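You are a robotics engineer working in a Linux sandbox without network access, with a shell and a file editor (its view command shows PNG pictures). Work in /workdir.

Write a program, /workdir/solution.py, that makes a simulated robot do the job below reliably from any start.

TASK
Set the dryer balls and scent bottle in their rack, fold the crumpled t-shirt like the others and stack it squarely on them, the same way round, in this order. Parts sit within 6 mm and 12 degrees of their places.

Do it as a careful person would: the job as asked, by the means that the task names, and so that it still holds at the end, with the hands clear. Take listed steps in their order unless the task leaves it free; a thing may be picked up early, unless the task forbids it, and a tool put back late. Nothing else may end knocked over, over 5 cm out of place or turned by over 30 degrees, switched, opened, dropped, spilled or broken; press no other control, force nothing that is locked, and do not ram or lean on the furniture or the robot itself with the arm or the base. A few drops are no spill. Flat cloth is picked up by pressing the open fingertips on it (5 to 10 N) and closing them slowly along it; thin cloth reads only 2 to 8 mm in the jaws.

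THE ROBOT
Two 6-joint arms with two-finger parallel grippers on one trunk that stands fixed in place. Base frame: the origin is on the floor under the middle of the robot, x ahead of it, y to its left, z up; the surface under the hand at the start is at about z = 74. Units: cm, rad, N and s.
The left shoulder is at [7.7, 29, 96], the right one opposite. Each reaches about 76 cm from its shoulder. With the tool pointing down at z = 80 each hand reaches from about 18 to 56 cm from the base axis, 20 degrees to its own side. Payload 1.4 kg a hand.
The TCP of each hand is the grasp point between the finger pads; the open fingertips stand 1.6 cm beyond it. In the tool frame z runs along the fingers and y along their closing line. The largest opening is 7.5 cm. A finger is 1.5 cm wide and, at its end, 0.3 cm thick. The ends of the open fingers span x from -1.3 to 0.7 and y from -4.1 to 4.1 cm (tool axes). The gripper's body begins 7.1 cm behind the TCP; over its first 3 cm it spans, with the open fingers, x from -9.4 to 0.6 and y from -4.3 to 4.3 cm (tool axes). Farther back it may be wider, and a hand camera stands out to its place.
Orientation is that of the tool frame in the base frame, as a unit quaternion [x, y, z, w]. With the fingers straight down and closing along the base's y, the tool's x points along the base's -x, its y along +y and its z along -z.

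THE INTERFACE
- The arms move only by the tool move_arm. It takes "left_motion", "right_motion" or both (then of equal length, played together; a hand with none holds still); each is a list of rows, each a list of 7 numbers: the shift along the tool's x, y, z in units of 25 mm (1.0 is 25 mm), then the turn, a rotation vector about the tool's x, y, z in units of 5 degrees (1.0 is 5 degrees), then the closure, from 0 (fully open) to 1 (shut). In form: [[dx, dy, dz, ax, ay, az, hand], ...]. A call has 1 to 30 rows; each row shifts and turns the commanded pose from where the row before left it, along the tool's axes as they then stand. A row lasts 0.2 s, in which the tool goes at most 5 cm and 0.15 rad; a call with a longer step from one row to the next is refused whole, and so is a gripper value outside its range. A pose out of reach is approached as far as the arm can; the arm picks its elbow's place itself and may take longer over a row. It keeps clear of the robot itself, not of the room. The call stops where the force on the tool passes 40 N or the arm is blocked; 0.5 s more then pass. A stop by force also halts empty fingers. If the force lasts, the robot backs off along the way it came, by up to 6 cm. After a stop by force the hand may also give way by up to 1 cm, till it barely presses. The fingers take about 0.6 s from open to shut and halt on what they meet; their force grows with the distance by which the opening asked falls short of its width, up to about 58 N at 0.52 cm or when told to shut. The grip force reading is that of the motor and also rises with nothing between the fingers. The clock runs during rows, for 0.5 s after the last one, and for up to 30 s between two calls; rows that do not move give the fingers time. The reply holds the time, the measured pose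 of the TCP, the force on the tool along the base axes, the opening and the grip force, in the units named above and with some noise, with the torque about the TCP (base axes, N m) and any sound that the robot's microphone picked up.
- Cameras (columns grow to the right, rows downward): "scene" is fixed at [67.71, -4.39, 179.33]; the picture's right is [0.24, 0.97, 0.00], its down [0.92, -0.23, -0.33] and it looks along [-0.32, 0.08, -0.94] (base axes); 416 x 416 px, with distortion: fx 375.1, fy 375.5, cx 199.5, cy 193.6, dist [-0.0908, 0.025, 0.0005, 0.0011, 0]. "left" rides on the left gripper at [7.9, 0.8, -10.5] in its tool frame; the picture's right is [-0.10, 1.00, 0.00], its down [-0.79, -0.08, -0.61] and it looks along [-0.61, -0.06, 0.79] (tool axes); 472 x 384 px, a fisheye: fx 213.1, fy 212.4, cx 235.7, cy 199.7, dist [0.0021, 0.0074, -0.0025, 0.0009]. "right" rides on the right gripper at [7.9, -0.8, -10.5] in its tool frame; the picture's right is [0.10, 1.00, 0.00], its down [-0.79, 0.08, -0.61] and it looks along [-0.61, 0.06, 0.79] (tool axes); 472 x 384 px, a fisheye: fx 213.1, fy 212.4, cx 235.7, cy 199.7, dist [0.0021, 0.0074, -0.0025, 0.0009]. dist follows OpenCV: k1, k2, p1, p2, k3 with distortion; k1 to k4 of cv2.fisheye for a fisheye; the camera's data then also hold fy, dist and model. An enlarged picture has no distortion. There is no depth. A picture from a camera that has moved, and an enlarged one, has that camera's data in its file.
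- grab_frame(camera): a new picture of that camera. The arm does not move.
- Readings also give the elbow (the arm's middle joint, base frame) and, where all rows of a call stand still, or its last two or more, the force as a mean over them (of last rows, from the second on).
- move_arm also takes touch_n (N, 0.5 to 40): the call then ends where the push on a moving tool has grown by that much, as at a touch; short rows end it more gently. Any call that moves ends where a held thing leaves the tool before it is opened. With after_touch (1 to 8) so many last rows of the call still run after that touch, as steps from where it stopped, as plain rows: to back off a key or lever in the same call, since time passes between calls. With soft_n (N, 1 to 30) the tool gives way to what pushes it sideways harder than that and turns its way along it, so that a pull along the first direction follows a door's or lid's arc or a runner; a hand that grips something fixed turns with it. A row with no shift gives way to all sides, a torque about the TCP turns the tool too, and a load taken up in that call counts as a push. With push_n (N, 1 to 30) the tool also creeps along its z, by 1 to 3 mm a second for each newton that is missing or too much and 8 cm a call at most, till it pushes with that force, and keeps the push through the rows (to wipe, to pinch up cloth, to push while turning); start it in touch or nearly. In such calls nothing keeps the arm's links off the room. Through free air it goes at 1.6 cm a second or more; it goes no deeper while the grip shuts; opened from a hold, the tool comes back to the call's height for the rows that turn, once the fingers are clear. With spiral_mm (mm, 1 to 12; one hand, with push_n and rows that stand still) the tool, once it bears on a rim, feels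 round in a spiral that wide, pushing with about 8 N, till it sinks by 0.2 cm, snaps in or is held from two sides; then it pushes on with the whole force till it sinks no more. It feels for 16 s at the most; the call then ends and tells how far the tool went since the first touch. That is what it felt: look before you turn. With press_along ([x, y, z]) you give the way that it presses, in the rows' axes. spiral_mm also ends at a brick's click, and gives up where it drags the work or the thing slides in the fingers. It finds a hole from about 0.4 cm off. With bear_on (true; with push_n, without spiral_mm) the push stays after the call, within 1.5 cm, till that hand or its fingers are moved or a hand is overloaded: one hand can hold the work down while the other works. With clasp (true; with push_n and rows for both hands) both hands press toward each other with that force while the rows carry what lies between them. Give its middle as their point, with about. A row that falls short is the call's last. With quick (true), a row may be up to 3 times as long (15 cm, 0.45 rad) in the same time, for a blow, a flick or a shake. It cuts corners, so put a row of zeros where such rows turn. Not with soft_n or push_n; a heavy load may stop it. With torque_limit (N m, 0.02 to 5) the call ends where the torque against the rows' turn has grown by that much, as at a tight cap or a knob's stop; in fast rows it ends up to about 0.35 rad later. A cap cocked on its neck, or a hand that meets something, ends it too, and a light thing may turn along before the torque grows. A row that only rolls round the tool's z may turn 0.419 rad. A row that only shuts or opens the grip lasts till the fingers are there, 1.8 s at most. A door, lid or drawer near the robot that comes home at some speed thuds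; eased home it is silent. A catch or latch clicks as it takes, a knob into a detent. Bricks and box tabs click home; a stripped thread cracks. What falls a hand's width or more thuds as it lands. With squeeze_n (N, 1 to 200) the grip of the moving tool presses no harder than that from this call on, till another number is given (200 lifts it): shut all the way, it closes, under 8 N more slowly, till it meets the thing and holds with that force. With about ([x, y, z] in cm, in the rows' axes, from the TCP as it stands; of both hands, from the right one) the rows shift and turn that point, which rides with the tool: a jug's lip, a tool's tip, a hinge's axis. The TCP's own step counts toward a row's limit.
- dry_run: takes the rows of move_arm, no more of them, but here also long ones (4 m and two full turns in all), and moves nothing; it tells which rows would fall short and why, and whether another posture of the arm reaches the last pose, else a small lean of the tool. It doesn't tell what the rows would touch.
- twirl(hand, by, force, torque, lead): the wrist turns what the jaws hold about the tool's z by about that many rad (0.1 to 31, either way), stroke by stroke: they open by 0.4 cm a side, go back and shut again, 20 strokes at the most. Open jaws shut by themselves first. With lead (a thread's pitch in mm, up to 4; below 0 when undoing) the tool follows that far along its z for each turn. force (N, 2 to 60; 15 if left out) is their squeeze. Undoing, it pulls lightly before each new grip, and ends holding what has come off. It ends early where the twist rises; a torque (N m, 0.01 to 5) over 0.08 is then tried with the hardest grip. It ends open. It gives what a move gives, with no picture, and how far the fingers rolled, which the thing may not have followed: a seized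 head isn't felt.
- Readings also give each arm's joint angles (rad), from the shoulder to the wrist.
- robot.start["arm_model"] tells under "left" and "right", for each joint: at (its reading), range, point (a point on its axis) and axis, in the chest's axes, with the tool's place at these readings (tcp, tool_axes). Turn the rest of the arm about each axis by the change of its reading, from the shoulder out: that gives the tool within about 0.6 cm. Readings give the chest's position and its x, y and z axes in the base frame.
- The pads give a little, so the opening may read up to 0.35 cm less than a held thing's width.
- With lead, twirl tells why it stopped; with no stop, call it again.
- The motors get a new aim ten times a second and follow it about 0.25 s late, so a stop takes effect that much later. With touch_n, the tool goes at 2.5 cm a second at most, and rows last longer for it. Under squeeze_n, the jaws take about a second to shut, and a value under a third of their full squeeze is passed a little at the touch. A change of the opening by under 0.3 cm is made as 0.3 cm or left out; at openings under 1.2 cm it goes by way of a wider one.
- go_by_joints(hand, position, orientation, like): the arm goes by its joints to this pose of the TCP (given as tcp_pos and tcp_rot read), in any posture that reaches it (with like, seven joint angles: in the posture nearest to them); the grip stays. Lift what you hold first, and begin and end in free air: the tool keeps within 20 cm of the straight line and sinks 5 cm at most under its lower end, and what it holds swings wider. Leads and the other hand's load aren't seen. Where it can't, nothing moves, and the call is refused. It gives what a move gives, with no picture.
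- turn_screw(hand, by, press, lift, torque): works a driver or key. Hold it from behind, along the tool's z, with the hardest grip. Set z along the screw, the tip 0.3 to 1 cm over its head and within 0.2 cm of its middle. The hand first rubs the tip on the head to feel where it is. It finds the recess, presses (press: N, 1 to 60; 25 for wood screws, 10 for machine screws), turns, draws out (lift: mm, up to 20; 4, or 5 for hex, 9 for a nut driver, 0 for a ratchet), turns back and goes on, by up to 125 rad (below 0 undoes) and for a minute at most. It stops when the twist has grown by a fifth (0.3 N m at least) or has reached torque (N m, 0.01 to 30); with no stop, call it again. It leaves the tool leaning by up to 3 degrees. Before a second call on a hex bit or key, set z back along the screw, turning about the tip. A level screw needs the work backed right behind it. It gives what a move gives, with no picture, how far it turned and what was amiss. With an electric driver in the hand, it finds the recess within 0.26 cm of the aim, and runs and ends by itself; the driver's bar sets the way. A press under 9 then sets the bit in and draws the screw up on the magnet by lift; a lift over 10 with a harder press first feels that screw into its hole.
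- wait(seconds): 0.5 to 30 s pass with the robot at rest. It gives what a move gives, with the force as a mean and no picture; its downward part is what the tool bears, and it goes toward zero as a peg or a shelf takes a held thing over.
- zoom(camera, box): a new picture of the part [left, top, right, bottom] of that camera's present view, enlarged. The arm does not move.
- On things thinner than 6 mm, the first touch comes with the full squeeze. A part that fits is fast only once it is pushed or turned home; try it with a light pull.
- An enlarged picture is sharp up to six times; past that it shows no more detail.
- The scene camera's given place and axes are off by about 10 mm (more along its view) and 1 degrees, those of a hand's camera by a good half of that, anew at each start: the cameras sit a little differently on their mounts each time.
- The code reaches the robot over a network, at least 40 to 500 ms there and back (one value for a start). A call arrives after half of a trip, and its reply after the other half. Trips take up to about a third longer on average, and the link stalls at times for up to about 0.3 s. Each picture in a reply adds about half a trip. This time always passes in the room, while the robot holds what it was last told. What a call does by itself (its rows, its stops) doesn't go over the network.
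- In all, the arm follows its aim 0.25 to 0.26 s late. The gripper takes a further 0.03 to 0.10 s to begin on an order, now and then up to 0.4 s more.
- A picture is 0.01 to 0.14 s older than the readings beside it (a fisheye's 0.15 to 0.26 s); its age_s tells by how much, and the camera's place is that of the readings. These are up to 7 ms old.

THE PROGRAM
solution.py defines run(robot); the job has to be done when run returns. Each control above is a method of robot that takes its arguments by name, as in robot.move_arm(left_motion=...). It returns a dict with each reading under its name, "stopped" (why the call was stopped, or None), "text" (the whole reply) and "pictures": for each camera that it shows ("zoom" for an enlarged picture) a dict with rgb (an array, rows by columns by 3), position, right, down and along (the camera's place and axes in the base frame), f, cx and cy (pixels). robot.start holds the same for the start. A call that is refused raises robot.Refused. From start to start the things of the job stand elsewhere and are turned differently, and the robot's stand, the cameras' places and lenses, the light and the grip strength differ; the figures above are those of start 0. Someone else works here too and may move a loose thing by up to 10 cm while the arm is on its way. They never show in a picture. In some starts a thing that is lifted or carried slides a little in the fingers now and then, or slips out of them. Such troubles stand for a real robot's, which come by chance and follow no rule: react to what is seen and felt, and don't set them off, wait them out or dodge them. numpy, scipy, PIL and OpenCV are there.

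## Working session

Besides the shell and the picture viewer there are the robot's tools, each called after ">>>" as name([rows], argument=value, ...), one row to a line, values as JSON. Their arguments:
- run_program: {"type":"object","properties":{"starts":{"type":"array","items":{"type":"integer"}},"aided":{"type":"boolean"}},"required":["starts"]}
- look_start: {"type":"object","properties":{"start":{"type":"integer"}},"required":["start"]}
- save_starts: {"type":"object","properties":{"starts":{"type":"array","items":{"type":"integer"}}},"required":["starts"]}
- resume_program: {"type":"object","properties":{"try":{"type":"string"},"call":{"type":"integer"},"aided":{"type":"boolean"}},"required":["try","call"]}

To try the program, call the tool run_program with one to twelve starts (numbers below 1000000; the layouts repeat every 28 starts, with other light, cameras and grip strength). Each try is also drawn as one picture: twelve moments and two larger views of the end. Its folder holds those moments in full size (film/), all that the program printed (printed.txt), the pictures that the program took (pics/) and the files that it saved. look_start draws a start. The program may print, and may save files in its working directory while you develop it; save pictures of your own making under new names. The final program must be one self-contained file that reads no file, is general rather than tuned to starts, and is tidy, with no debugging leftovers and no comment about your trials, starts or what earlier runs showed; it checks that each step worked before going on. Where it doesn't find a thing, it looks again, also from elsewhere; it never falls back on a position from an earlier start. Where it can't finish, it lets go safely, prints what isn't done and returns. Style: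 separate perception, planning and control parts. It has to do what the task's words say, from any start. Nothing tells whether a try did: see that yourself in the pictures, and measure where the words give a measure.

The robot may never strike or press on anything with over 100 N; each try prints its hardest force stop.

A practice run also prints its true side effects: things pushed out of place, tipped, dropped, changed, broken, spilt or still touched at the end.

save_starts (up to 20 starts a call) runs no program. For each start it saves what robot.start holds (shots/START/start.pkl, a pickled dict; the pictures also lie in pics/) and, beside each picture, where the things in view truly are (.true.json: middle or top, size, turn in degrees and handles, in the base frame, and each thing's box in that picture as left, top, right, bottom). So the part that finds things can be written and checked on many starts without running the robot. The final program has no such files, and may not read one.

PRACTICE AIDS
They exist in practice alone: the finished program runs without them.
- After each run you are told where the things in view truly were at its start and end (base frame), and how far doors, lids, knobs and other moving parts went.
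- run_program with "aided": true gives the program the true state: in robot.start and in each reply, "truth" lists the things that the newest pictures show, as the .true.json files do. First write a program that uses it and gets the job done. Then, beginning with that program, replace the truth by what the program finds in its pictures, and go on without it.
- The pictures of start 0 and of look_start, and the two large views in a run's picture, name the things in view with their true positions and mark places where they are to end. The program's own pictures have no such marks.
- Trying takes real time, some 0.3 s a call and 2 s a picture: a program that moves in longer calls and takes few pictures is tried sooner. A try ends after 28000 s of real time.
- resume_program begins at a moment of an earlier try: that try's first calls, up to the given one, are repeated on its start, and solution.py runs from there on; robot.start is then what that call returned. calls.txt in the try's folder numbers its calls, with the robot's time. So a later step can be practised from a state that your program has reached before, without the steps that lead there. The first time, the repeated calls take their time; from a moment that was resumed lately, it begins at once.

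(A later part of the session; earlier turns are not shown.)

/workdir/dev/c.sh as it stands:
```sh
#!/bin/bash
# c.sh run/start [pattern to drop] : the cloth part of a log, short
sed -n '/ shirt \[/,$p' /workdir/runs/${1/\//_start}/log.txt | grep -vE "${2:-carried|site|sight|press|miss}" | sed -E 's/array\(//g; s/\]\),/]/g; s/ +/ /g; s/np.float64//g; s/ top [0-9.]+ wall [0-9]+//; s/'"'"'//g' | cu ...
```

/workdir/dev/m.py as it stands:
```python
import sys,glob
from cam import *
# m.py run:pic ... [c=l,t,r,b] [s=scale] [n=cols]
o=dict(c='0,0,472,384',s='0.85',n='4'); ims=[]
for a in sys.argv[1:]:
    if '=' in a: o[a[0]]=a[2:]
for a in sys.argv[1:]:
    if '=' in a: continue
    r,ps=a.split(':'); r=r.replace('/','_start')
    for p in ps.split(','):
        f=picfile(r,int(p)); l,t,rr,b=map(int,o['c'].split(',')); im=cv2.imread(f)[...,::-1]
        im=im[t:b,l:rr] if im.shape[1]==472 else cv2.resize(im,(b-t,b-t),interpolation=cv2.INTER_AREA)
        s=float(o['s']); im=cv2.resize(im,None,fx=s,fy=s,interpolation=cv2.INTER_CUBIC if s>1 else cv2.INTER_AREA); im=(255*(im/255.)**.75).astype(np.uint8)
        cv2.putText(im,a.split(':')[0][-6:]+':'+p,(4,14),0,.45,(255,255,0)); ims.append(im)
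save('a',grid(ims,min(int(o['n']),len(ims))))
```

View /workdir/view/a.png

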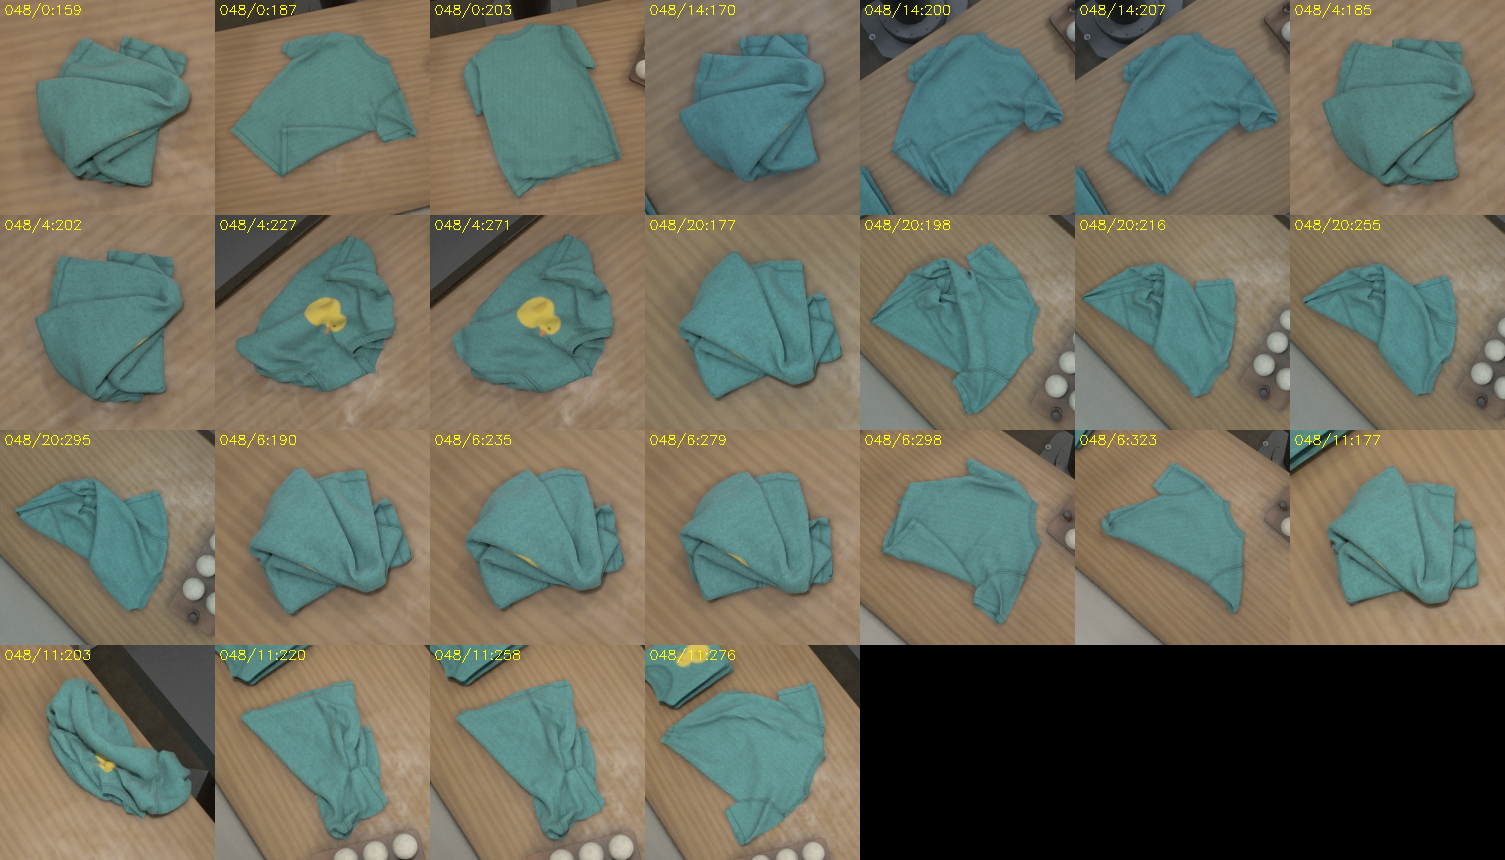

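```bash
cd /workdir; for s in 4 20 6 11; do echo == $s; dev/c.sh 048/$s "carried|site|sight|press|miss|flat" 175| sed -E 's/TRUE c \[[^]]*\]//'; done; cd dev; python3 m.py "048/0:215,229,241,254,270,280,303" n=4 s=0.8
```

```text
== 4
185 283.5 shirt [39. -0.1] area 337 collar [46.7 5.3] 214 0.45 False  open 0.23 neck [45.5 1.3 74.2]
186 283.5 pinch {left: ([37.7, 11.4] -10, 0, 0.7), right: ([28.3, 0.7] 83, 24, 0.6)}
194 299.1 shut [0.16, 0.16]
195 300.3 !! STOP stopped in row 4 (right hand): the arm was blocked; the commanded pose is now the measured one {left: [35.9, 12. , 78.8] right: [28.6, 2. , 79.7])}
195 300.3 PRINT Spreading the shirt: the arm was stopped in row 4 (right hand): the arm was blocked.
202 309.1 shirt [38.6 0.6] area 355 collar [46.3 6.1] 214 0.41 False  open 0.24 neck [45.3 1.4 74.2]
203 309.1 pinch {left: ([37.2, 12.5] 18, 0, 1.0), right: ([31.8, -7. ] -54, 0, 0.9)}
211 325.8 shut [0.18, 0.0]
219 333.8 shut [0.16]
220 337.2 PRINT Spreading the shirt: the left arm cannot carry the shirt there.
223 344.2 !! STOP stopped in row 18 (right hand): the arm was blocked; the commanded pose is now the measured one {left: [20.5, 56.6, 96.6] right: [ 20.6, -56.7, 96.6])}
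227 345.9 shirt [30.2 1.1] area 543 collar [19.4 -1.8] 12 0.39 True  open 0.35 neck [41.5 5.3 75.1]
228 345.9 pinch {left: ([42.3, 1.8] -69, 0, 1.0), right: ([ 23.1, -13.6] -47, -31, 0.3)}
236 358.6 shut [0.0, 0.22]
255 376.5 shut [0.0]
266 387.6 shut [0.0]
266 387.6 PRINT Spreading the shirt: the left hand holds no cloth.
271 394.1 shirt [30.1 0.9] area 565 collar [18.9 -2. ] 9 0.43 True  open 0.37 neck [41.8 6. 74.7]
271 394.1 PRINT Spreading the shirt: the hands cannot reach the shirt.
273 394.1 shirt [30.1 0.9] area 565 collar [19. -2.1] 10 0.43 True  open 0.37 neck [41.8 6. 74.7]
273 394.1 PRINT Spreading the shirt: the hands cannot reach the shirt.
273 394.1 PRINT Not done: the shirt could not be spread out
== 20
177 237.5 shirt [ 42.4 -23.7] area 335 collar [ 48.1 -16.3] 230 0.47 False  open 0.22 neck [ 46.7 -20.5 74.2]
178 237.5 pinch {left: ([ 37.6, -12.8] 200, -12, 0.7), right: ([ 32.7, -25.9] -65, -38, 0.4)}
187 254.2 shut [0.2, 0.16]
198 274.9 shirt [ 51.7 -16. ] area 1114 collar [41.6 -0.1] 305 0.32 False  open 0.71 neck [40.8 -1.8 74.2]
199 274.9 pinch {left: ([46.2, 2.1] 16, 0, 0.9), right: ([ 68.5, -33.7] 37, 44, 0.2)}
209 289.1 shut [0.23, 0.2]
216 305.5 shirt [ 55.9 -13.5] area 843 collar [50.6 4.4] 297 0.33 False  open 0.54 neck [57.9 5.3 74.2]
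217 305.5 dry left hand would fall short: row 7, 8 (row 7: the arm would meet the other arm; short by 3.0 cm and 0.157 rad; another posture of t
218 305.5 dry left hand would fall short: row 7, 8 (row 7: the arm would meet the other arm; short by 3.0 cm and 0.157 rad; another posture of t
219 305.5 dry left hand would fall short: row 7, 8 (row 7: the arm would meet the other arm; short by 3.7 cm and 0.209 rad; another posture of t
220 305.5 dry left hand would fall short: row 7, 8 (row 7: the arm would meet the other arm; short by 2.6 cm and 0.14 rad; another posture of th
221 305.5 dry left hand would fall short: row 7, 8 (row 7: the arm would meet the other arm; short by 3.0 cm and 0.157 rad; another posture of t
222 305.5 dry left hand would fall short: row 7, 8 (row 7: the arm would meet the other arm; short by 2.8 cm and 0.157 rad; another posture of t
223 305.5 dry left hand would fall short: row 8 (row 8: the arm would meet the other arm; short by 6.6 cm and 0.175 rad; another posture of the 
224 305.5 dry left hand would fall short: row 7, 8 (row 7: the arm would meet the other arm; short by 2.4 cm and 0.14 rad; another posture of th
225 305.5 dry left hand would fall short: row 7, 8 (row 7: the arm would meet the other arm; short by 3.0 cm and 0.157 rad; another posture of t
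226 305.5 dry left hand would fall short: row 7, 8 (row 7: the arm would meet the other arm; short by 3.0 cm and 0.157 rad; another posture of t
227 305.5 dry left hand would fall short: row 7, 8 (row 7: the arm would meet the other arm; short by 3.7 cm and 0.209 rad; another posture of t
228 305.5 dry left hand would fall short: row 7, 8 (row 7: the arm would meet the other arm; short by 2.6 cm and 0.14 rad; another posture of th
229 305.5 dry left hand would fall short: row 8 (row 8: the arm would meet the other arm; short by 5.7 cm and 0.157 rad; another posture of the 
230 305.5 dry left hand would fall short: row 7, 8 (row 7: the arm would meet the other arm; short by 2.8 cm and 0.157 rad; another posture of t
231 305.5 dry left hand would fall short: row 7, 8 (row 7: the arm would meet the other arm; short by 3.0 cm and 0.157 rad; another posture of t
232 305.5 dry left hand would fall short: row 7, 8 (row 7: the arm would meet the other arm; short by 3.7 cm and 0.175 rad; another posture of t
233 305.5 pinch {left: ([65.9, 4.8] -44, 44, -0.7), right: ([ 68.4, -35.2] 36, 44, 0.4)}
248 326.0 shut [0.2, 0.16]
255 341.5 shirt [ 53.5 -14.1] area 804 collar [44.4 1. ] 306 0.34 False  open 0.52 neck [54.5 4. 74.7]
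256 341.5 pinch {left: ([51.7, 3.8] 15, 24, 0.7), right: ([ 66.3, -35.2] 8, 31, 0.6)}
270 358.5 shut [0.16, 0.0]
280 368.1 shut [0.0]
290 378.0 shut [0.04]
290 378.0 PRINT Spreading the shirt: the right hand holds no cloth.
295 385.4 shirt [ 53.5 -13.9] area 809 collar [46.9 3.1] 302 0.29 False  open 0.52 neck [54.7 5. 74.3]
296 385.4 pinch {left: ([52.2, 4.6] 9, 24, 0.6), right: ([ 65.2, -35.5] 29, 31, 0.5)}
305 400.9 shut [0.2, 0.23]
309 411.5 PRINT Not done: the shirt could not be spread out
== 6
190 332.0 shirt [ 53.6 -22.3] area 327 collar [ 59.4 -15.1] 229 0.47 False  open 0.22 neck [ 59. -17.3 74.2]
191 332.0 pinch {left: ([ 49.3, -11.4] 3, 38, 0.4), right: ([ 43.9, -24.4] -69, -31, 0.5)}
214 371.9 shut [0.0, 0.36]
224 385.2 shut [0.0]
230 394.2 shut [0.0]
230 394.2 PRINT Spreading the shirt: the left hand holds no cloth.
235 402.7 shirt [ 54.1 -21.8] area 326 collar [ 60.1 -15. ] 224 0.45 False  open 0.22 neck [ 59.6 -17.6 74.2]
236 402.7 pinch {left: ([ 50.7, -10.7] 1, 38, 0.3), right: ([ 44.4, -23.1] 279, -31, 0.3)}
253 431.1 shut [0.0, 0.28]
268 451.1 shut [0.0]
274 460.6 shut [0.0]
274 460.6 PRINT Spreading the shirt: the left hand holds no cloth.
279 468.9 shirt [ 54.7 -21.5] area 345 collar [ 61.5 -15.2] 216 0.45 False  open 0.24 neck [ 60.4 -18.2 74.2]
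280 468.9 pinch {left: ([53.5, -9.2] -26, 38, 0.5), right: ([ 44.7, -22.4] 71, 12, 0.8)}
288 486.1 shut [0.16, 0.26]
298 507.2 shirt [ 53.4 -12.1] area 1139 collar [41.1 2.6] 310 0.23 False  open 0.74 neck [41.6 2.9 74.2]
299 507.2 pinch {left: ([66.9, 8.8] -38, 44, 0.5), right: ([ 53.2, -33.5] -20, 0, 1.0)}
316 538.1 shut [0.22, 0.28]
323 555.5 shirt [ 57.4 -12.5] area 926 collar [45.6 -1.7] 331 0.09 False  open 0.61 neck [46.8 -1.2 74.2]
324 555.5 pinch {left: ([48.9, 2.4] 48, 0, 0.9), right: ([ 44.3, -28.6] -26, 0, 1.0)}
334 577.3 shut [0.16, 0.22]
339 589.5 PRINT Not done: the shirt could not be spread out
== 11
177 256.9 shirt [ 50.4 -16.6] area 337 collar [55.8 -9. ] 231 0.46 False  open 0.22 neck [ 55.2 -13.9 74.2]
178 256.9 pinch {left: ([45.5, -5.7] 5, 24, 0.4), right: ([ 40.7, -19.1] -47, 0, 0.7)}
195 284.2 shut [0.25, 0.27]
198 290.6 PRINT Spreading the shirt: the left arm cannot carry the shirt there.
203 297.6 shirt [ 27.6 -15.7] area 499 collar [35. -7.3] 208 0.27 False  open 0.32 neck [31.8 -4.8 74.3]
204 297.6 pinch {left: ([30.3, -1.6] -44, 0, 0.9), right: ([ 25. , -33.7] -18, -24, 0.7)}
212 312.4 shut [0.32, 0.2]
220 328.0 shirt [ 55.5 -10.9] area 721 collar [ 42.8 -11.4] 355 0.49 False  open 0.47 neck [57.2 6.3 74.2]
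221 328.0 pinch {left: ([51.2, 7.3] 237, 0, 0.9), right: ([ 41.2, -21.5] -57, 0, 0.9)}
241 355.2 shut [0.0, 0.23]
247 362.4 shut [0.0]
253 369.4 shut [0.05]
253 369.4 PRINT Spreading the shirt: the left hand holds no cloth.
258 377.7 shirt [ 55.4 -10.9] area 730 collar [ 54.3 -28. ] 81 0.51 False  open 0.47 neck [57.1 6.4 74.2]
259 377.7 pinch {left: ([51.1, 7.5] 239, 0, 0.9), right: ([ 41.1, -21.6] -59, 0, 0.9)}
268 394.0 shut [0.22, 0.25]
276 410.3 shirt [ 49.9 -12.8] area 1200 collar [32.1 -3.9] 321 0.23 False  open 0.76 neck [40.7 0.7 74.2]
277 410.3 dry left hand would fall short: row 17 (row 17: the arm would meet the other arm; short by 8.1 cm and 0.419 rad; another posture of th
278 410.3 dry left hand would fall short: row 17 (row 17: the arm would meet the other arm; short by 7.1 cm and 0.367 rad; another posture of th
279 410.3 dry left hand would fall short: row 17 (row 17: the arm would meet the other arm; short by 6.1 cm and 0.314 rad; another posture of th
280 410.3 dry left hand would fall short: row 17 (row 17: the arm would meet the other arm; short by 5.5 cm and 0.279 rad; another posture of th
281 410.3 dry left hand would fall short: row 17 (row 17: the arm would meet the other arm; short by 7.3 cm and 0.279 rad; another posture of th
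282 410.3 dry left hand would fall short: row 17 (row 17: the arm would meet the other arm; short by 8.2 cm and 0.436 rad; another posture of th
283 410.3 dry left hand would fall short: row 17 (row 17: the arm would meet the other arm; short by 7.1 cm and 0.279 rad; another posture of th
284 410.3 dry left hand would fall short: row 5, 7, 17 (row 5: the arm would meet the other arm; short by 0.7 cm and 0.035 rad; another posture 
285 410.3 pinch {left: ([42.1, 2.3] 15, 0, 0.7), right: ([ 27.7, -14.8] 71, 0, 1.0)}
293 429.4 shut [0.18, 0.23]
296 440.3 PRINT Spreading the shirt: the left arm cannot reach [27. -1. 82.].
296 440.3 PRINT Not done: the shirt could not be spread out
```

View /workdir/view/a.png

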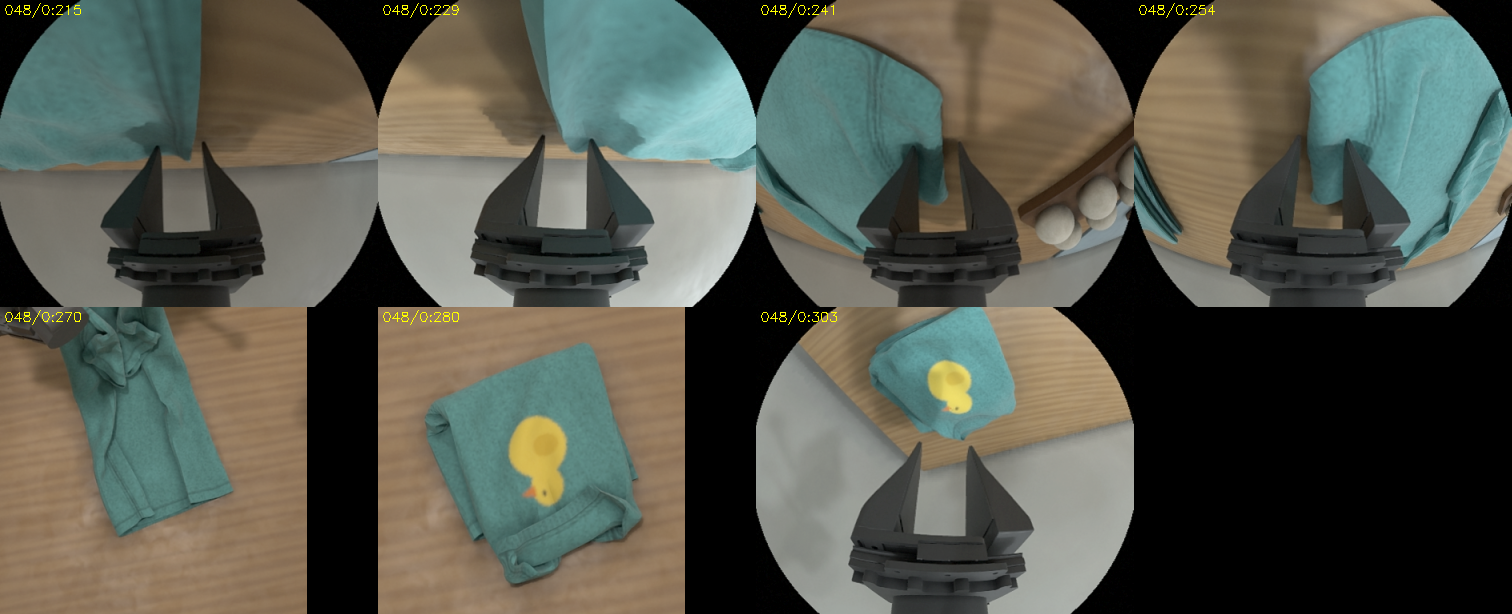

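```bash
cd /workdir; dev/c.sh 048/6 "carried|site|flat|shirt" 120 | sed -n 1,30p; dev/c.sh 048/11 "carried|site|flat|shirt|dry" 120 | awk '$1>220 && $1<270';  dev/c.sh 048/20 "carried|site|flat|shirt|dry" 120 | awk '$1>255 && $1<291'; cd dev; python3 m.py "048/6:198,204,213,223,229" "048/11:229,240,246,252,266" "048/20:264,269,279,289" "048/4:234,254" c=140,90,330,240 s=1.9 n=4
```

```text
191 332.0 pinch {left: ([ 49.3, -11.4] 3, 38, 0.4), right: ([ 43.9, -24.4] -69, -31, 0.5)}
193 341.8 sight left [ 49.3 -11.4] guess [0. 0. 0.] offset [0.7 0.6 0.6] 0.74
194 341.8 sight right [ 43.9 -24.4] guess [0. 0. 0.] offset [-0.5 1.7 0.1] 0.98
196 347.1 press {left: 1.2 lag 3.2 F 6, right: 0.3 lag 1.1 F 5}
197 347.1 miss left [-1.1 -0.1 -0. ] 1.00 z 75.4
198 347.1 miss right [ 0.6 0.6 -0. ] 1.00 z 73.5
205 360.1 press {left: 1.3 lag 2.9 F 5, right: 0.5 lag 1.5 F 6}
206 360.1 miss left [-1.1 0.6 -0. ] 1.00 z 75.5
207 360.1 miss right [-0.6 0.1 0. ] 0.87 z 73.5
212 368.9 press {left: -0.6 lag 0.9 F 2}
213 368.9 miss left [ 0.6 -0.6 0. ] 0.95 z 75.5
214 371.9 shut [0.0, 0.36]
222 382.3 press {left: 1.5 lag 3.1 F 6}
223 382.3 miss left [-0.1 0.4 -0. ] 1.00 z 75.4
224 385.2 shut [0.0]
228 391.0 press {left: -0.3 lag 1.0 F 2}
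229 391.0 miss left [ 0.1 0.3 -0. ] 0.91 z 75.6
230 394.2 shut [0.0]
236 402.7 pinch {left: ([ 50.7, -10.7] 1, 38, 0.3), right: ([ 44.4, -23.1] 279, -31, 0.3)}
238 410.8 sight left [ 50.7 -10.7] guess [-0.5 0.3 0. ] offset [ 1.8 -0. 0.3] 0.69
239 410.8 sight right [ 44.4 -23.1] guess [-0.1 2.4 -0. ] offset [-0.4 1.8 0.1] 1.00
243 418.3 press {left: 1.1 lag 4.0 F 7, right: 0.4 lag 1.5 F 6}
244 418.3 miss left [-2.9 0.2 -0. ] 1.00 z 75.4
245 418.3 miss right [0.6 0.1 0. ] 1.00 z 73.4
251 428.1 press {left: 0.1 lag 1.3 F 1}
252 428.1 miss left [-0.3 0.4 -0. ] 1.00 z 75.8
253 431.1 shut [0.0, 0.28]
258 437.9 press {left: -1.0 lag 0.7 F 1}
259 437.9 miss left [1.1 0.3 0. ] 0.95 z 75.3
266 448.1 press {left: 1.5 lag 3.2 F 5}
221 328.0 pinch {left: ([51.2, 7.3] 237, 0, 0.9), right: ([ 41.2, -21.5] -57, 0, 0.9)}
223 335.7 sight left [51.2 7.3] guess [ 0.6 -0. -0. ] offset [-0.5 -0.6 -0.6] 1.00
224 335.7 sight right [ 41.2 -21.5] guess [-0. -0.4 0. ] offset [ 0.2 -0.7 -0.1] 1.00
228 341.5 press {left: 0.5 lag 2.8 F 7, right: 0.8 lag 2.0 F 11}
229 341.5 miss left [ 0.7 -0.1 0. ] 1.00 z 73.8
230 341.5 miss right [-0.1 -0. 0. ] 1.00 z 74.1
234 347.3 press {left: -0.3 lag 1.1 F 1}
235 347.3 miss left [-0.3 0.8 0. ] 1.00 z 74.6
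239 352.3 press {left: -0.5 lag 1.2 F 2}
240 352.3 miss left [-0.1 0.3 0. ] 1.00 z 75.3
241 355.2 shut [0.0, 0.23]
245 359.8 press {left: -1.0 lag 1.1 F 1}
246 359.8 miss left [-0. 0.5 -0. ] 1.00 z 75.9
247 362.4 shut [0.0]
251 366.7 press {left: -0.7 lag 1.0 F 2}
252 366.7 miss left [0.1 0.2 0. ] 1.00 z 76.2
253 369.4 shut [0.05]
259 377.7 pinch {left: ([51.1, 7.5] 239, 0, 0.9), right: ([ 41.1, -21.6] -59, 0, 0.9)}
261 385.3 sight left [51.1 7.5] guess [0.3 0.4 0. ] offset [-0.3 -0.5 -0.6] 1.00
262 385.3 sight right [ 41.1 -21.6] guess [-0. -0.5 -0. ] offset [ 0.1 -0.5 0. ] 1.00
265 390.2 press {left: 0.3 lag 2.3 F 6, right: 0.6 lag 1.8 F 11}
266 390.2 miss left [ 0.2 -0. 0. ] 1.00 z 73.8
267 390.2 miss right [-0. 0.1 -0. ] 1.00 z 74.1
268 394.0 shut [0.22, 0.25]
256 341.5 pinch {left: ([51.7, 3.8] 15, 24, 0.7), right: ([ 66.3, -35.2] 8, 31, 0.6)}
258 347.0 sight left [51.7 3.8] guess [-0.7 -0.3 -0. ] offset [-1.1 -0. -0.1] 1.00
259 347.0 sight right [ 66.3 -35.2] guess [-0.4 0.7 -0. ] offset [-0.1 0.5 0.2] 1.00
261 350.3 press {left: 0.7 lag 1.9 F 6, right: 1.0 lag 2.5 F 7}
262 350.3 miss left [2.7 1.3 0. ] 1.00 z 73.6
263 350.3 miss right [ 0.1 -0.3 0. ] 1.00 z 74.1
268 356.3 press {left: -0.3 lag 1.0 F 4}
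269 356.3 miss left [0.4 0.4 0. ] 1.00 z 73.6
270 358.5 shut [0.16, 0.0]
278 365.9 press {right: 1.6 lag 3.2 F 8}
279 365.9 miss right [-0.2 0. -0. ] 0.95 z 74.0
280 368.1 shut [0.0]
288 375.6 press {right: 1.0 lag 2.7 F 7}
289 375.6 miss right [-0. 0.1 0. ] 0.95 z 74.1
290 378.0 shut [0.04]
```

View /workdir/view/a.png

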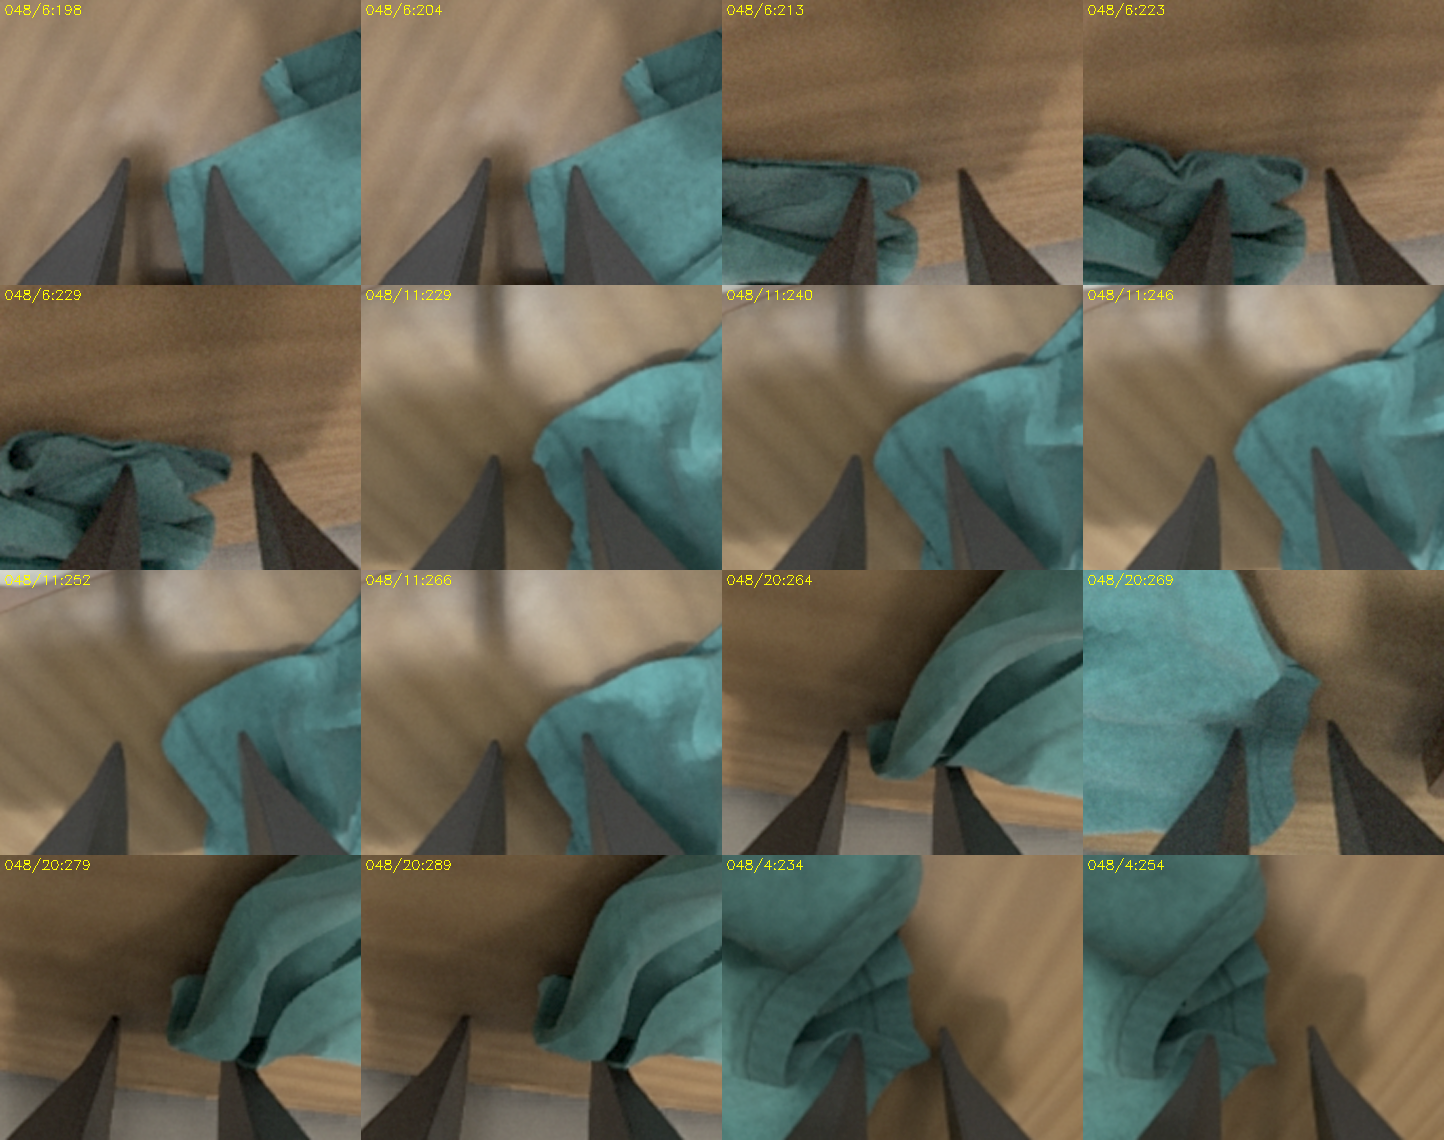

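```bash
cd /workdir; cat dev/x_half3.py | cut -c1-220; grep -E "^(26[0-9]|27[0-9]) " runs/048_start0/log.txt | cut -c1-150 | sed -E 's/array//g'; ls runs/03[1-4]_start14/pics | tr '\n' ' '; cd dev; python3 m.py "048/0:260,266,267" n=3 s=0.9
```

```text
def run(robot):
    g=Rig(robot)
    A={'left':(32.3,4.2),'right':(33.6,-10.4)}; ap=24
    def P(h,yaw,l=ap):   # mirrored yaw; lean about the closing line, fingers inward
        s=SIGN[h]; y=s*yaw; t=y if s*np.sin(np.radians(y))<0 else y+180
        return pose(y,l,t)
    Y0,Y1,Y2=70,75,88
    g.pinch({h:(A[h],P(h,Y0)) for h in A},opening=3.5,press=1.0)
    robot.grab_frame(camera='left')
    if min(g.r[h+'_opening'] for h in A)<.08: return
    for h in A: A[h]=(A[h][0],A[h][1]-SIGN[h]*.9)
    def duo(*Q,step=3):
        g.move(**{h:[tip(h,(x,A[h][1]+dy,z),P(h,y),1) for x,z,y,dy in Q] for h in A},step=step)
    duo((32.5,79,Y0,0),(31,86,Y1,0),(30,93,Y1,0))
    robot.grab_frame(camera='left')
    g.shirt('up',(48,-2,75),22)
    t=[t for t in g.things('shirt') if 'lies_open' in t][0]; H=np.mean(t['own_corners'][:2],0); 
    xe=H[0]+1; xf=xe-20.5; dy=0
    duo((xf,93,Y1,dy*.3),*[(xf+20*np.sin(a),75.5+18*np.cos(a),Y1+10*np.sin(a),dy) for a in np.radians([30,55,75])],(xe,76,Y2,dy))
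    robot.grab_frame(camera='left'); robot.grab_frame(camera='right')
    g.move(**{h:[(None,None,.7,1)] for h in A})
    g.move(**{h:[(g.cmd[h][0]+(2,SIGN[h]*2,5),fit(h,g.cmd[h][0]+(2,SIGN[h]*2,5),g.cmd[h][1]),None)] for h in A})
    g.park('left','right'); g.shirt('half',(49,-2,75),16)
260 400.6   pinch {'left': (([28.5,  0.4]), 227, 24, 0.6), 'right': (([ 30.1, -13.3]), -18, 0, 0.9)}
262 408.5    sight left [28.5  0.4] guess [ 0.6 -0.3 -0. ] offset [ 0.8 -0.5  0.1] 1.00
263 408.5    sight right [ 30.1 -13.3] guess [ 0.8  0.6 -0. ] offset [0.4 0.  0.1] 1.00
265 412.1    press {'left': '0.4 lag 1.4 F 10', 'right': '0.5 lag 1.7 F 13'}
266 412.1    miss left [ 0. -0. -0.] 1.00 z 73.9
267 412.1    miss right [-0. -0.  0.] 1.00 z 73.9
268 416.2    shut [0.22, 0.31]
269 418.6    carried {'left': (([ 0.5, -0.4, -0.9]), 0.22), 'right': (([-0.1,  0.3, -0.5]), 0.29)}
270 418.6    hem [32.2 32.1 31.9] [-9.9  9.1] TRUE c [40.1 -6.4 80.8] open 0.40 neck [26.1 -8.5 91.3] top 94.0 wall 737
272 423.9    carried {'left': (([ 0.3, -0.4,  0.5]), 0.22), 'right': (([ 0. ,  0.3, -0.3]), 0.29)}
277 435.9 pile [ 56. -54.] 360.3 match 0.88 1.00 TRUE-seen [0.2 0.3] -1.3
runs/031_start14/pics: 115_zoom.json 115_zoom.png 116_scene.json 116_scene.png 127_zoom.json 127_zoom.png 136_zoom.json 136_zoom.png 154_zoom.json 154_zoom.png  runs/032_start14/pics: 155_zoom.json 155_zoom.png 156_scene.json 156_scene.png 160_left.json 160_left.png 162_left.json 162_left.png 163_zoom.json 163_zoom.png 166_left.json 166_left.png 167_right.json 167_right.png 171_zoom.json 171_zoom.png  runs/033_start14/pics: 156_zoom.json 156_zoom.png 157_scene.json 157_scene.png 161_left.json 161_left.png 163_left.json 163_left.png 164_zoom.json 164_zoom.png  runs/034_start14/pics: 156_zoom.json 156_zoom.png 157_scene.json 157_scene.png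 161_left.json 161_left.png 163_left.json 163_left.png 164_zoom.json 164_zoom.png 167_left.json 167_left.png 168_right.json 168_right.png 172_zoom.json 172_zoom.png 
```

View /workdir/view/a.png

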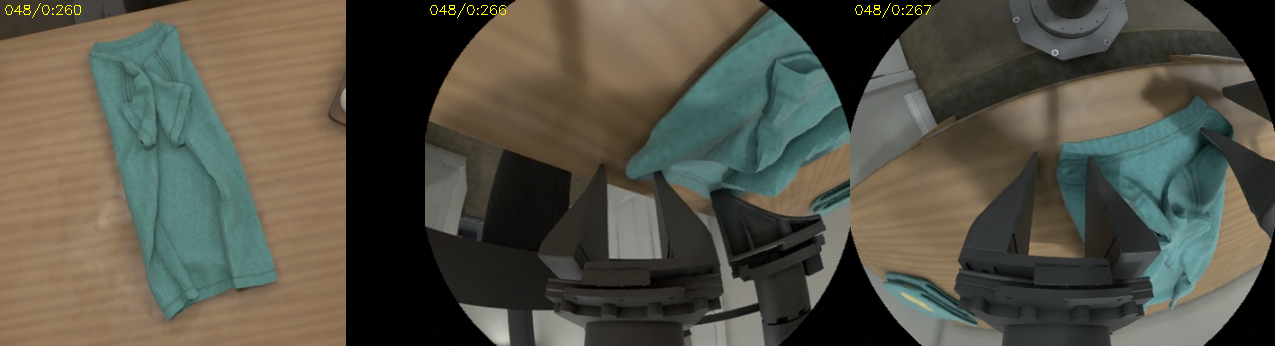

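```bash
cd /workdir && wc -l src/*.py && cat src/a_head.py
```

```text
   207 src/a_head.py
   413 src/b_see.py
   201 src/b_see_cloth.py
    43 src/c_eyes.py
   155 src/d_plan.py
   204 src/e_plan_cloth.py
   123 src/f_control.py
   481 src/g_job.py
   289 src/h_fold.py
    10 src/z_run.py
  2126 total
"""Rack the dryer balls and the scent bottle, fold the t-shirt and stack it on the pile.

The file has five parts: geometry, perception, planning, control and the job itself.
Lengths are in cm and angles in degrees, in the robot's base frame, unless a name says otherwise.
"""
import itertools
import math
import re
import time
from collections import namedtuple

import cv2
import numpy as np
from scipy import ndimage
from scipy.optimize import least_squares
from scipy.spatial.transform import Rotation

SIDE = {"left": 1.0, "right": -1.0}
OTHER = {"left": "right", "right": "left"}
TABLE_Z = 74.0
UP = np.array([0.0, 0.0, 1.0])

BALL_RADIUS = 2.6
BALL_Z = TABLE_Z + BALL_RADIUS
SEATED_BALL_Z = TABLE_Z + 3.5
BOTTLE_RADIUS, BOTTLE_HEIGHT = 1.2, 6.4
CAP_RADIUS, CAP_FOOT = 0.9, 4.7

RACK_SIZE = (13.2, 24.4)
RACK_Z = TABLE_Z + 1.8
SEATS = np.array([(u, v) for v in (-8.8, -2.1, 4.6) for u in (-3.4, 3.4)])
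SEAT_RADIUS = 2.0
SOCKET = np.array([0.0, 10.2])
SOCKET_RADIUS, SOCKET_DEPTH = 1.35, 1.3

PILE_SIZE = (22.9, 18.9)
PILE_Z = TABLE_Z + 4.2


class Trouble(Exception):
    """A step did not work out."""


# ----------------------------------------------------------------------------------------------
# Geometry
# ----------------------------------------------------------------------------------------------

def unit(angle):
    return np.array([math.cos(math.radians(angle)), math.sin(math.radians(angle))])


def angle_of(vector):
    return math.degrees(math.atan2(vector[1], vector[0]))


def wrap(angle, period=360.0):
    return (angle + period / 2) % period - period / 2


def length(vector):
    return np.linalg.norm(vector, axis=-1)


def first(items):
    return items[0]


def last(items):
    return items[-1]


def at(xy, z):
    """Points of the plane, raised to the height z."""
    xy = np.asarray(xy, float)[..., :2]
    return np.concatenate([xy, np.broadcast_to(z, xy.shape[:-1])[..., None]], axis=-1)


class Frame:
    """A place and a heading on the table."""

    def __init__(self, origin, heading):
        self.origin, self.heading = np.array(origin[:2], float), float(heading)
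        self.axes = np.array([unit(heading), unit(heading + 90)])

    def world(self, local):
        return self.origin + np.asarray(local, float) @ self.axes

    def local(self, world):
        return (np.asarray(world, float)[..., :2] - self.origin) @ self.axes.T

    def distance(self, world, size):
        """Signed distance of points from the rectangle of this size round the origin."""
        beyond = np.abs(self.local(world)) - np.array(size) / 2
        return length(np.maximum(beyond, 0)) + np.minimum(beyond.max(axis=-1), 0)


def turn_about(vector):
    """The rotation matrix of a rotation vector in rad."""
    return cv2.Rodrigues(np.asarray(vector, float))[0]


def attitude(yaw, lean=(0.0, 0.0)):
    """A hand pointing down, closing along yaw + 90, its fingers leaning toward the vector lean."""
    c, s = unit(yaw)
    upright = np.array([[-c, -s, 0.0], [-s, c, 0.0], [0.0, 0.0, -1.0]])
    return turn_about(np.radians([lean[1], -lean[0], 0.0])) @ upright


def yaw_and_lean(rot):
    """The inverse of attitude."""
    fingers = rot[:, 2]
    lean = unit(angle_of(fingers)) * math.degrees(math.acos(min(1.0, max(-1.0, -fingers[2]))))
    upright = turn_about(np.radians([-lean[1], lean[0], 0.0])) @ rot
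    return angle_of(-upright[:, 0]), lean


Pose = namedtuple("Pose", "pos rot")

JOINT_LOW = (-2.583, -1.536, 0.5, -1.536, 0.035, -2.059)
JOINT_HIGH = (3.019, 2.059, 3.054, 1.536, 3.107, 2.059)
UPPER_ARM, FOREARM, WRIST_LINK, ELBOW_BEND = 26.4, 25.225, 7.4, 0.2402
WRIST = np.array([-4.4, 0.0, -16.63])
FINGERTIP = np.array([-0.3, 0.0, 1.6])


def arm_base(hand):
    return np.array([6.0, 30.0 * SIDE[hand]])


def bearing(hand, point):
    return angle_of(np.asarray(point)[:2] - arm_base(hand))


def stretch(hand, point):
    """How far a point lies from the arm's upright axis."""
    return length(np.asarray(point)[..., :2] - arm_base(hand))


def joints(hand, pose):
    """The joint angles (rad) that give this pose, or None if it is too far."""
    side = SIDE[hand]
    wx, wy, wz = (pose.pos + pose.rot @ WRIST - (6.0, 30.0 * side, 96.0)).tolist()
    swing = math.atan2(wy, wx)
    c, s = math.cos(swing), math.sin(swing)
    (xx, yx, zx), (xy, yy, zy), (_, _, zz) = pose.rot.tolist()
    pitch = math.atan2(zx * c + zy * s, zz) % (2 * math.pi)
    out = math.hypot(wx, wy) - 2.0 - WRIST_LINK * math.sin(pitch)
    up = wz - WRIST_LINK * math.cos(pitch)
    cosine = (out ** 2 + up ** 2 - UPPER_ARM ** 2 - FOREARM ** 2) / (2 * UPPER_ARM * FOREARM)
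    if abs(cosine) >= 1:
        return None
    bend = math.acos(cosine)
    shoulder = math.atan2(out, up) - math.atan2(FOREARM * math.sin(bend), UPPER_ARM + FOREARM * cosine)
    elbow = bend + ELBOW_BEND
    sway = math.asin(max(-1.0, min(1.0, zy * c - zx * s)))
    roll = math.atan2(xy * c - xx * s, yy * c - yx * s)
    return -side * swing, shoulder, elbow, pitch - shoulder - elbow, math.pi / 2 + side * sway, -side * roll


def body_gap(pose):
    """The free space between a hand and the robot's stand, trunk and shoulders."""
    centres, radii = hand_balls(pose)
    x, y, z = centres.T
    stand = np.maximum(x - 18.3, np.maximum(z - 86.3, np.abs(y) - 44.0))
    trunk = np.maximum(x - 14.5, np.abs(y) - 20.0)
    shoulder = np.hypot(x - 7.7, np.abs(y) - 30.0) - 6.0 + np.maximum(z - 99.0, 0.0)
    return (np.minimum(np.minimum(stand, trunk), shoulder) - radii).min()


def reachable(hand, pose, margin=0.06):
    """Whether the arm can take this pose, clear of its joints' ends and of the robot's body."""
    angles = joints(hand, pose)
    if angles is None or not all(lo + margin < q < hi - margin for lo, q, hi in zip(JOINT_LOW, angles, JOINT_HIGH)):
        return False
    return pose.pos[0] > 38.0 or body_gap(pose) > 25.0 * margin


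HAND_BALLS = np.array([  # x, y, z in the tool frame and radius of the balls that stand in for a hand
    (-1.5, 0.0, -3.5, 2.0), (-1.5, -3.0, -8.5, 2.2), (-1.5, 3.0, -8.5, 2.2), (-7.2, -2.2, -8.8, 2.2),
    (-7.2, 2.2, -8.8, 2.2), (-4.4, 0.0, -11.0, 4.6), (-4.4, 0.0, -16.6, 5.0), (8.2, 0.0, -10.8, 2.0),
    (3.5, 0.0, -13.5, 1.2)])


def hand_balls(pose):
    return pose.pos + HAND_BALLS[:, :3] @ pose.rot.T, HAND_BALLS[:, 3]


def arm_balls(hand, pose):
    """Centres and radii of balls that cover the hand and the forearm."""
    centres, radii = hand_balls(pose)
    angles = joints(hand, pose)
    if angles is None:
        return centres, radii
    swing, shoulder, elbow, wrist = angles[:4]
    out = at(unit(math.degrees(-SIDE[hand] * swing)), 0.0)
    joint = at(arm_base(hand), 96.0) + 2.0 * out + UPPER_ARM * (math.sin(shoulder) * out + math.cos(shoulder) * UP)
    pitch = shoulder + elbow + wrist
    end = pose.pos + pose.rot @ WRIST - WRIST_LINK * (math.sin(pitch) * out + math.cos(pitch) * UP)
    return np.vstack([centres, np.linspace(joint, end, 5)]), np.append(radii, [4.5] * 5)


def arm_gap(left, right):
    """The free space between the two arms at these poses."""
    (a, ra), (b, rb) = arm_balls("left", left), arm_balls("right", right)
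    return (length(a[:, None] - b) - ra[:, None] - rb).min()
```

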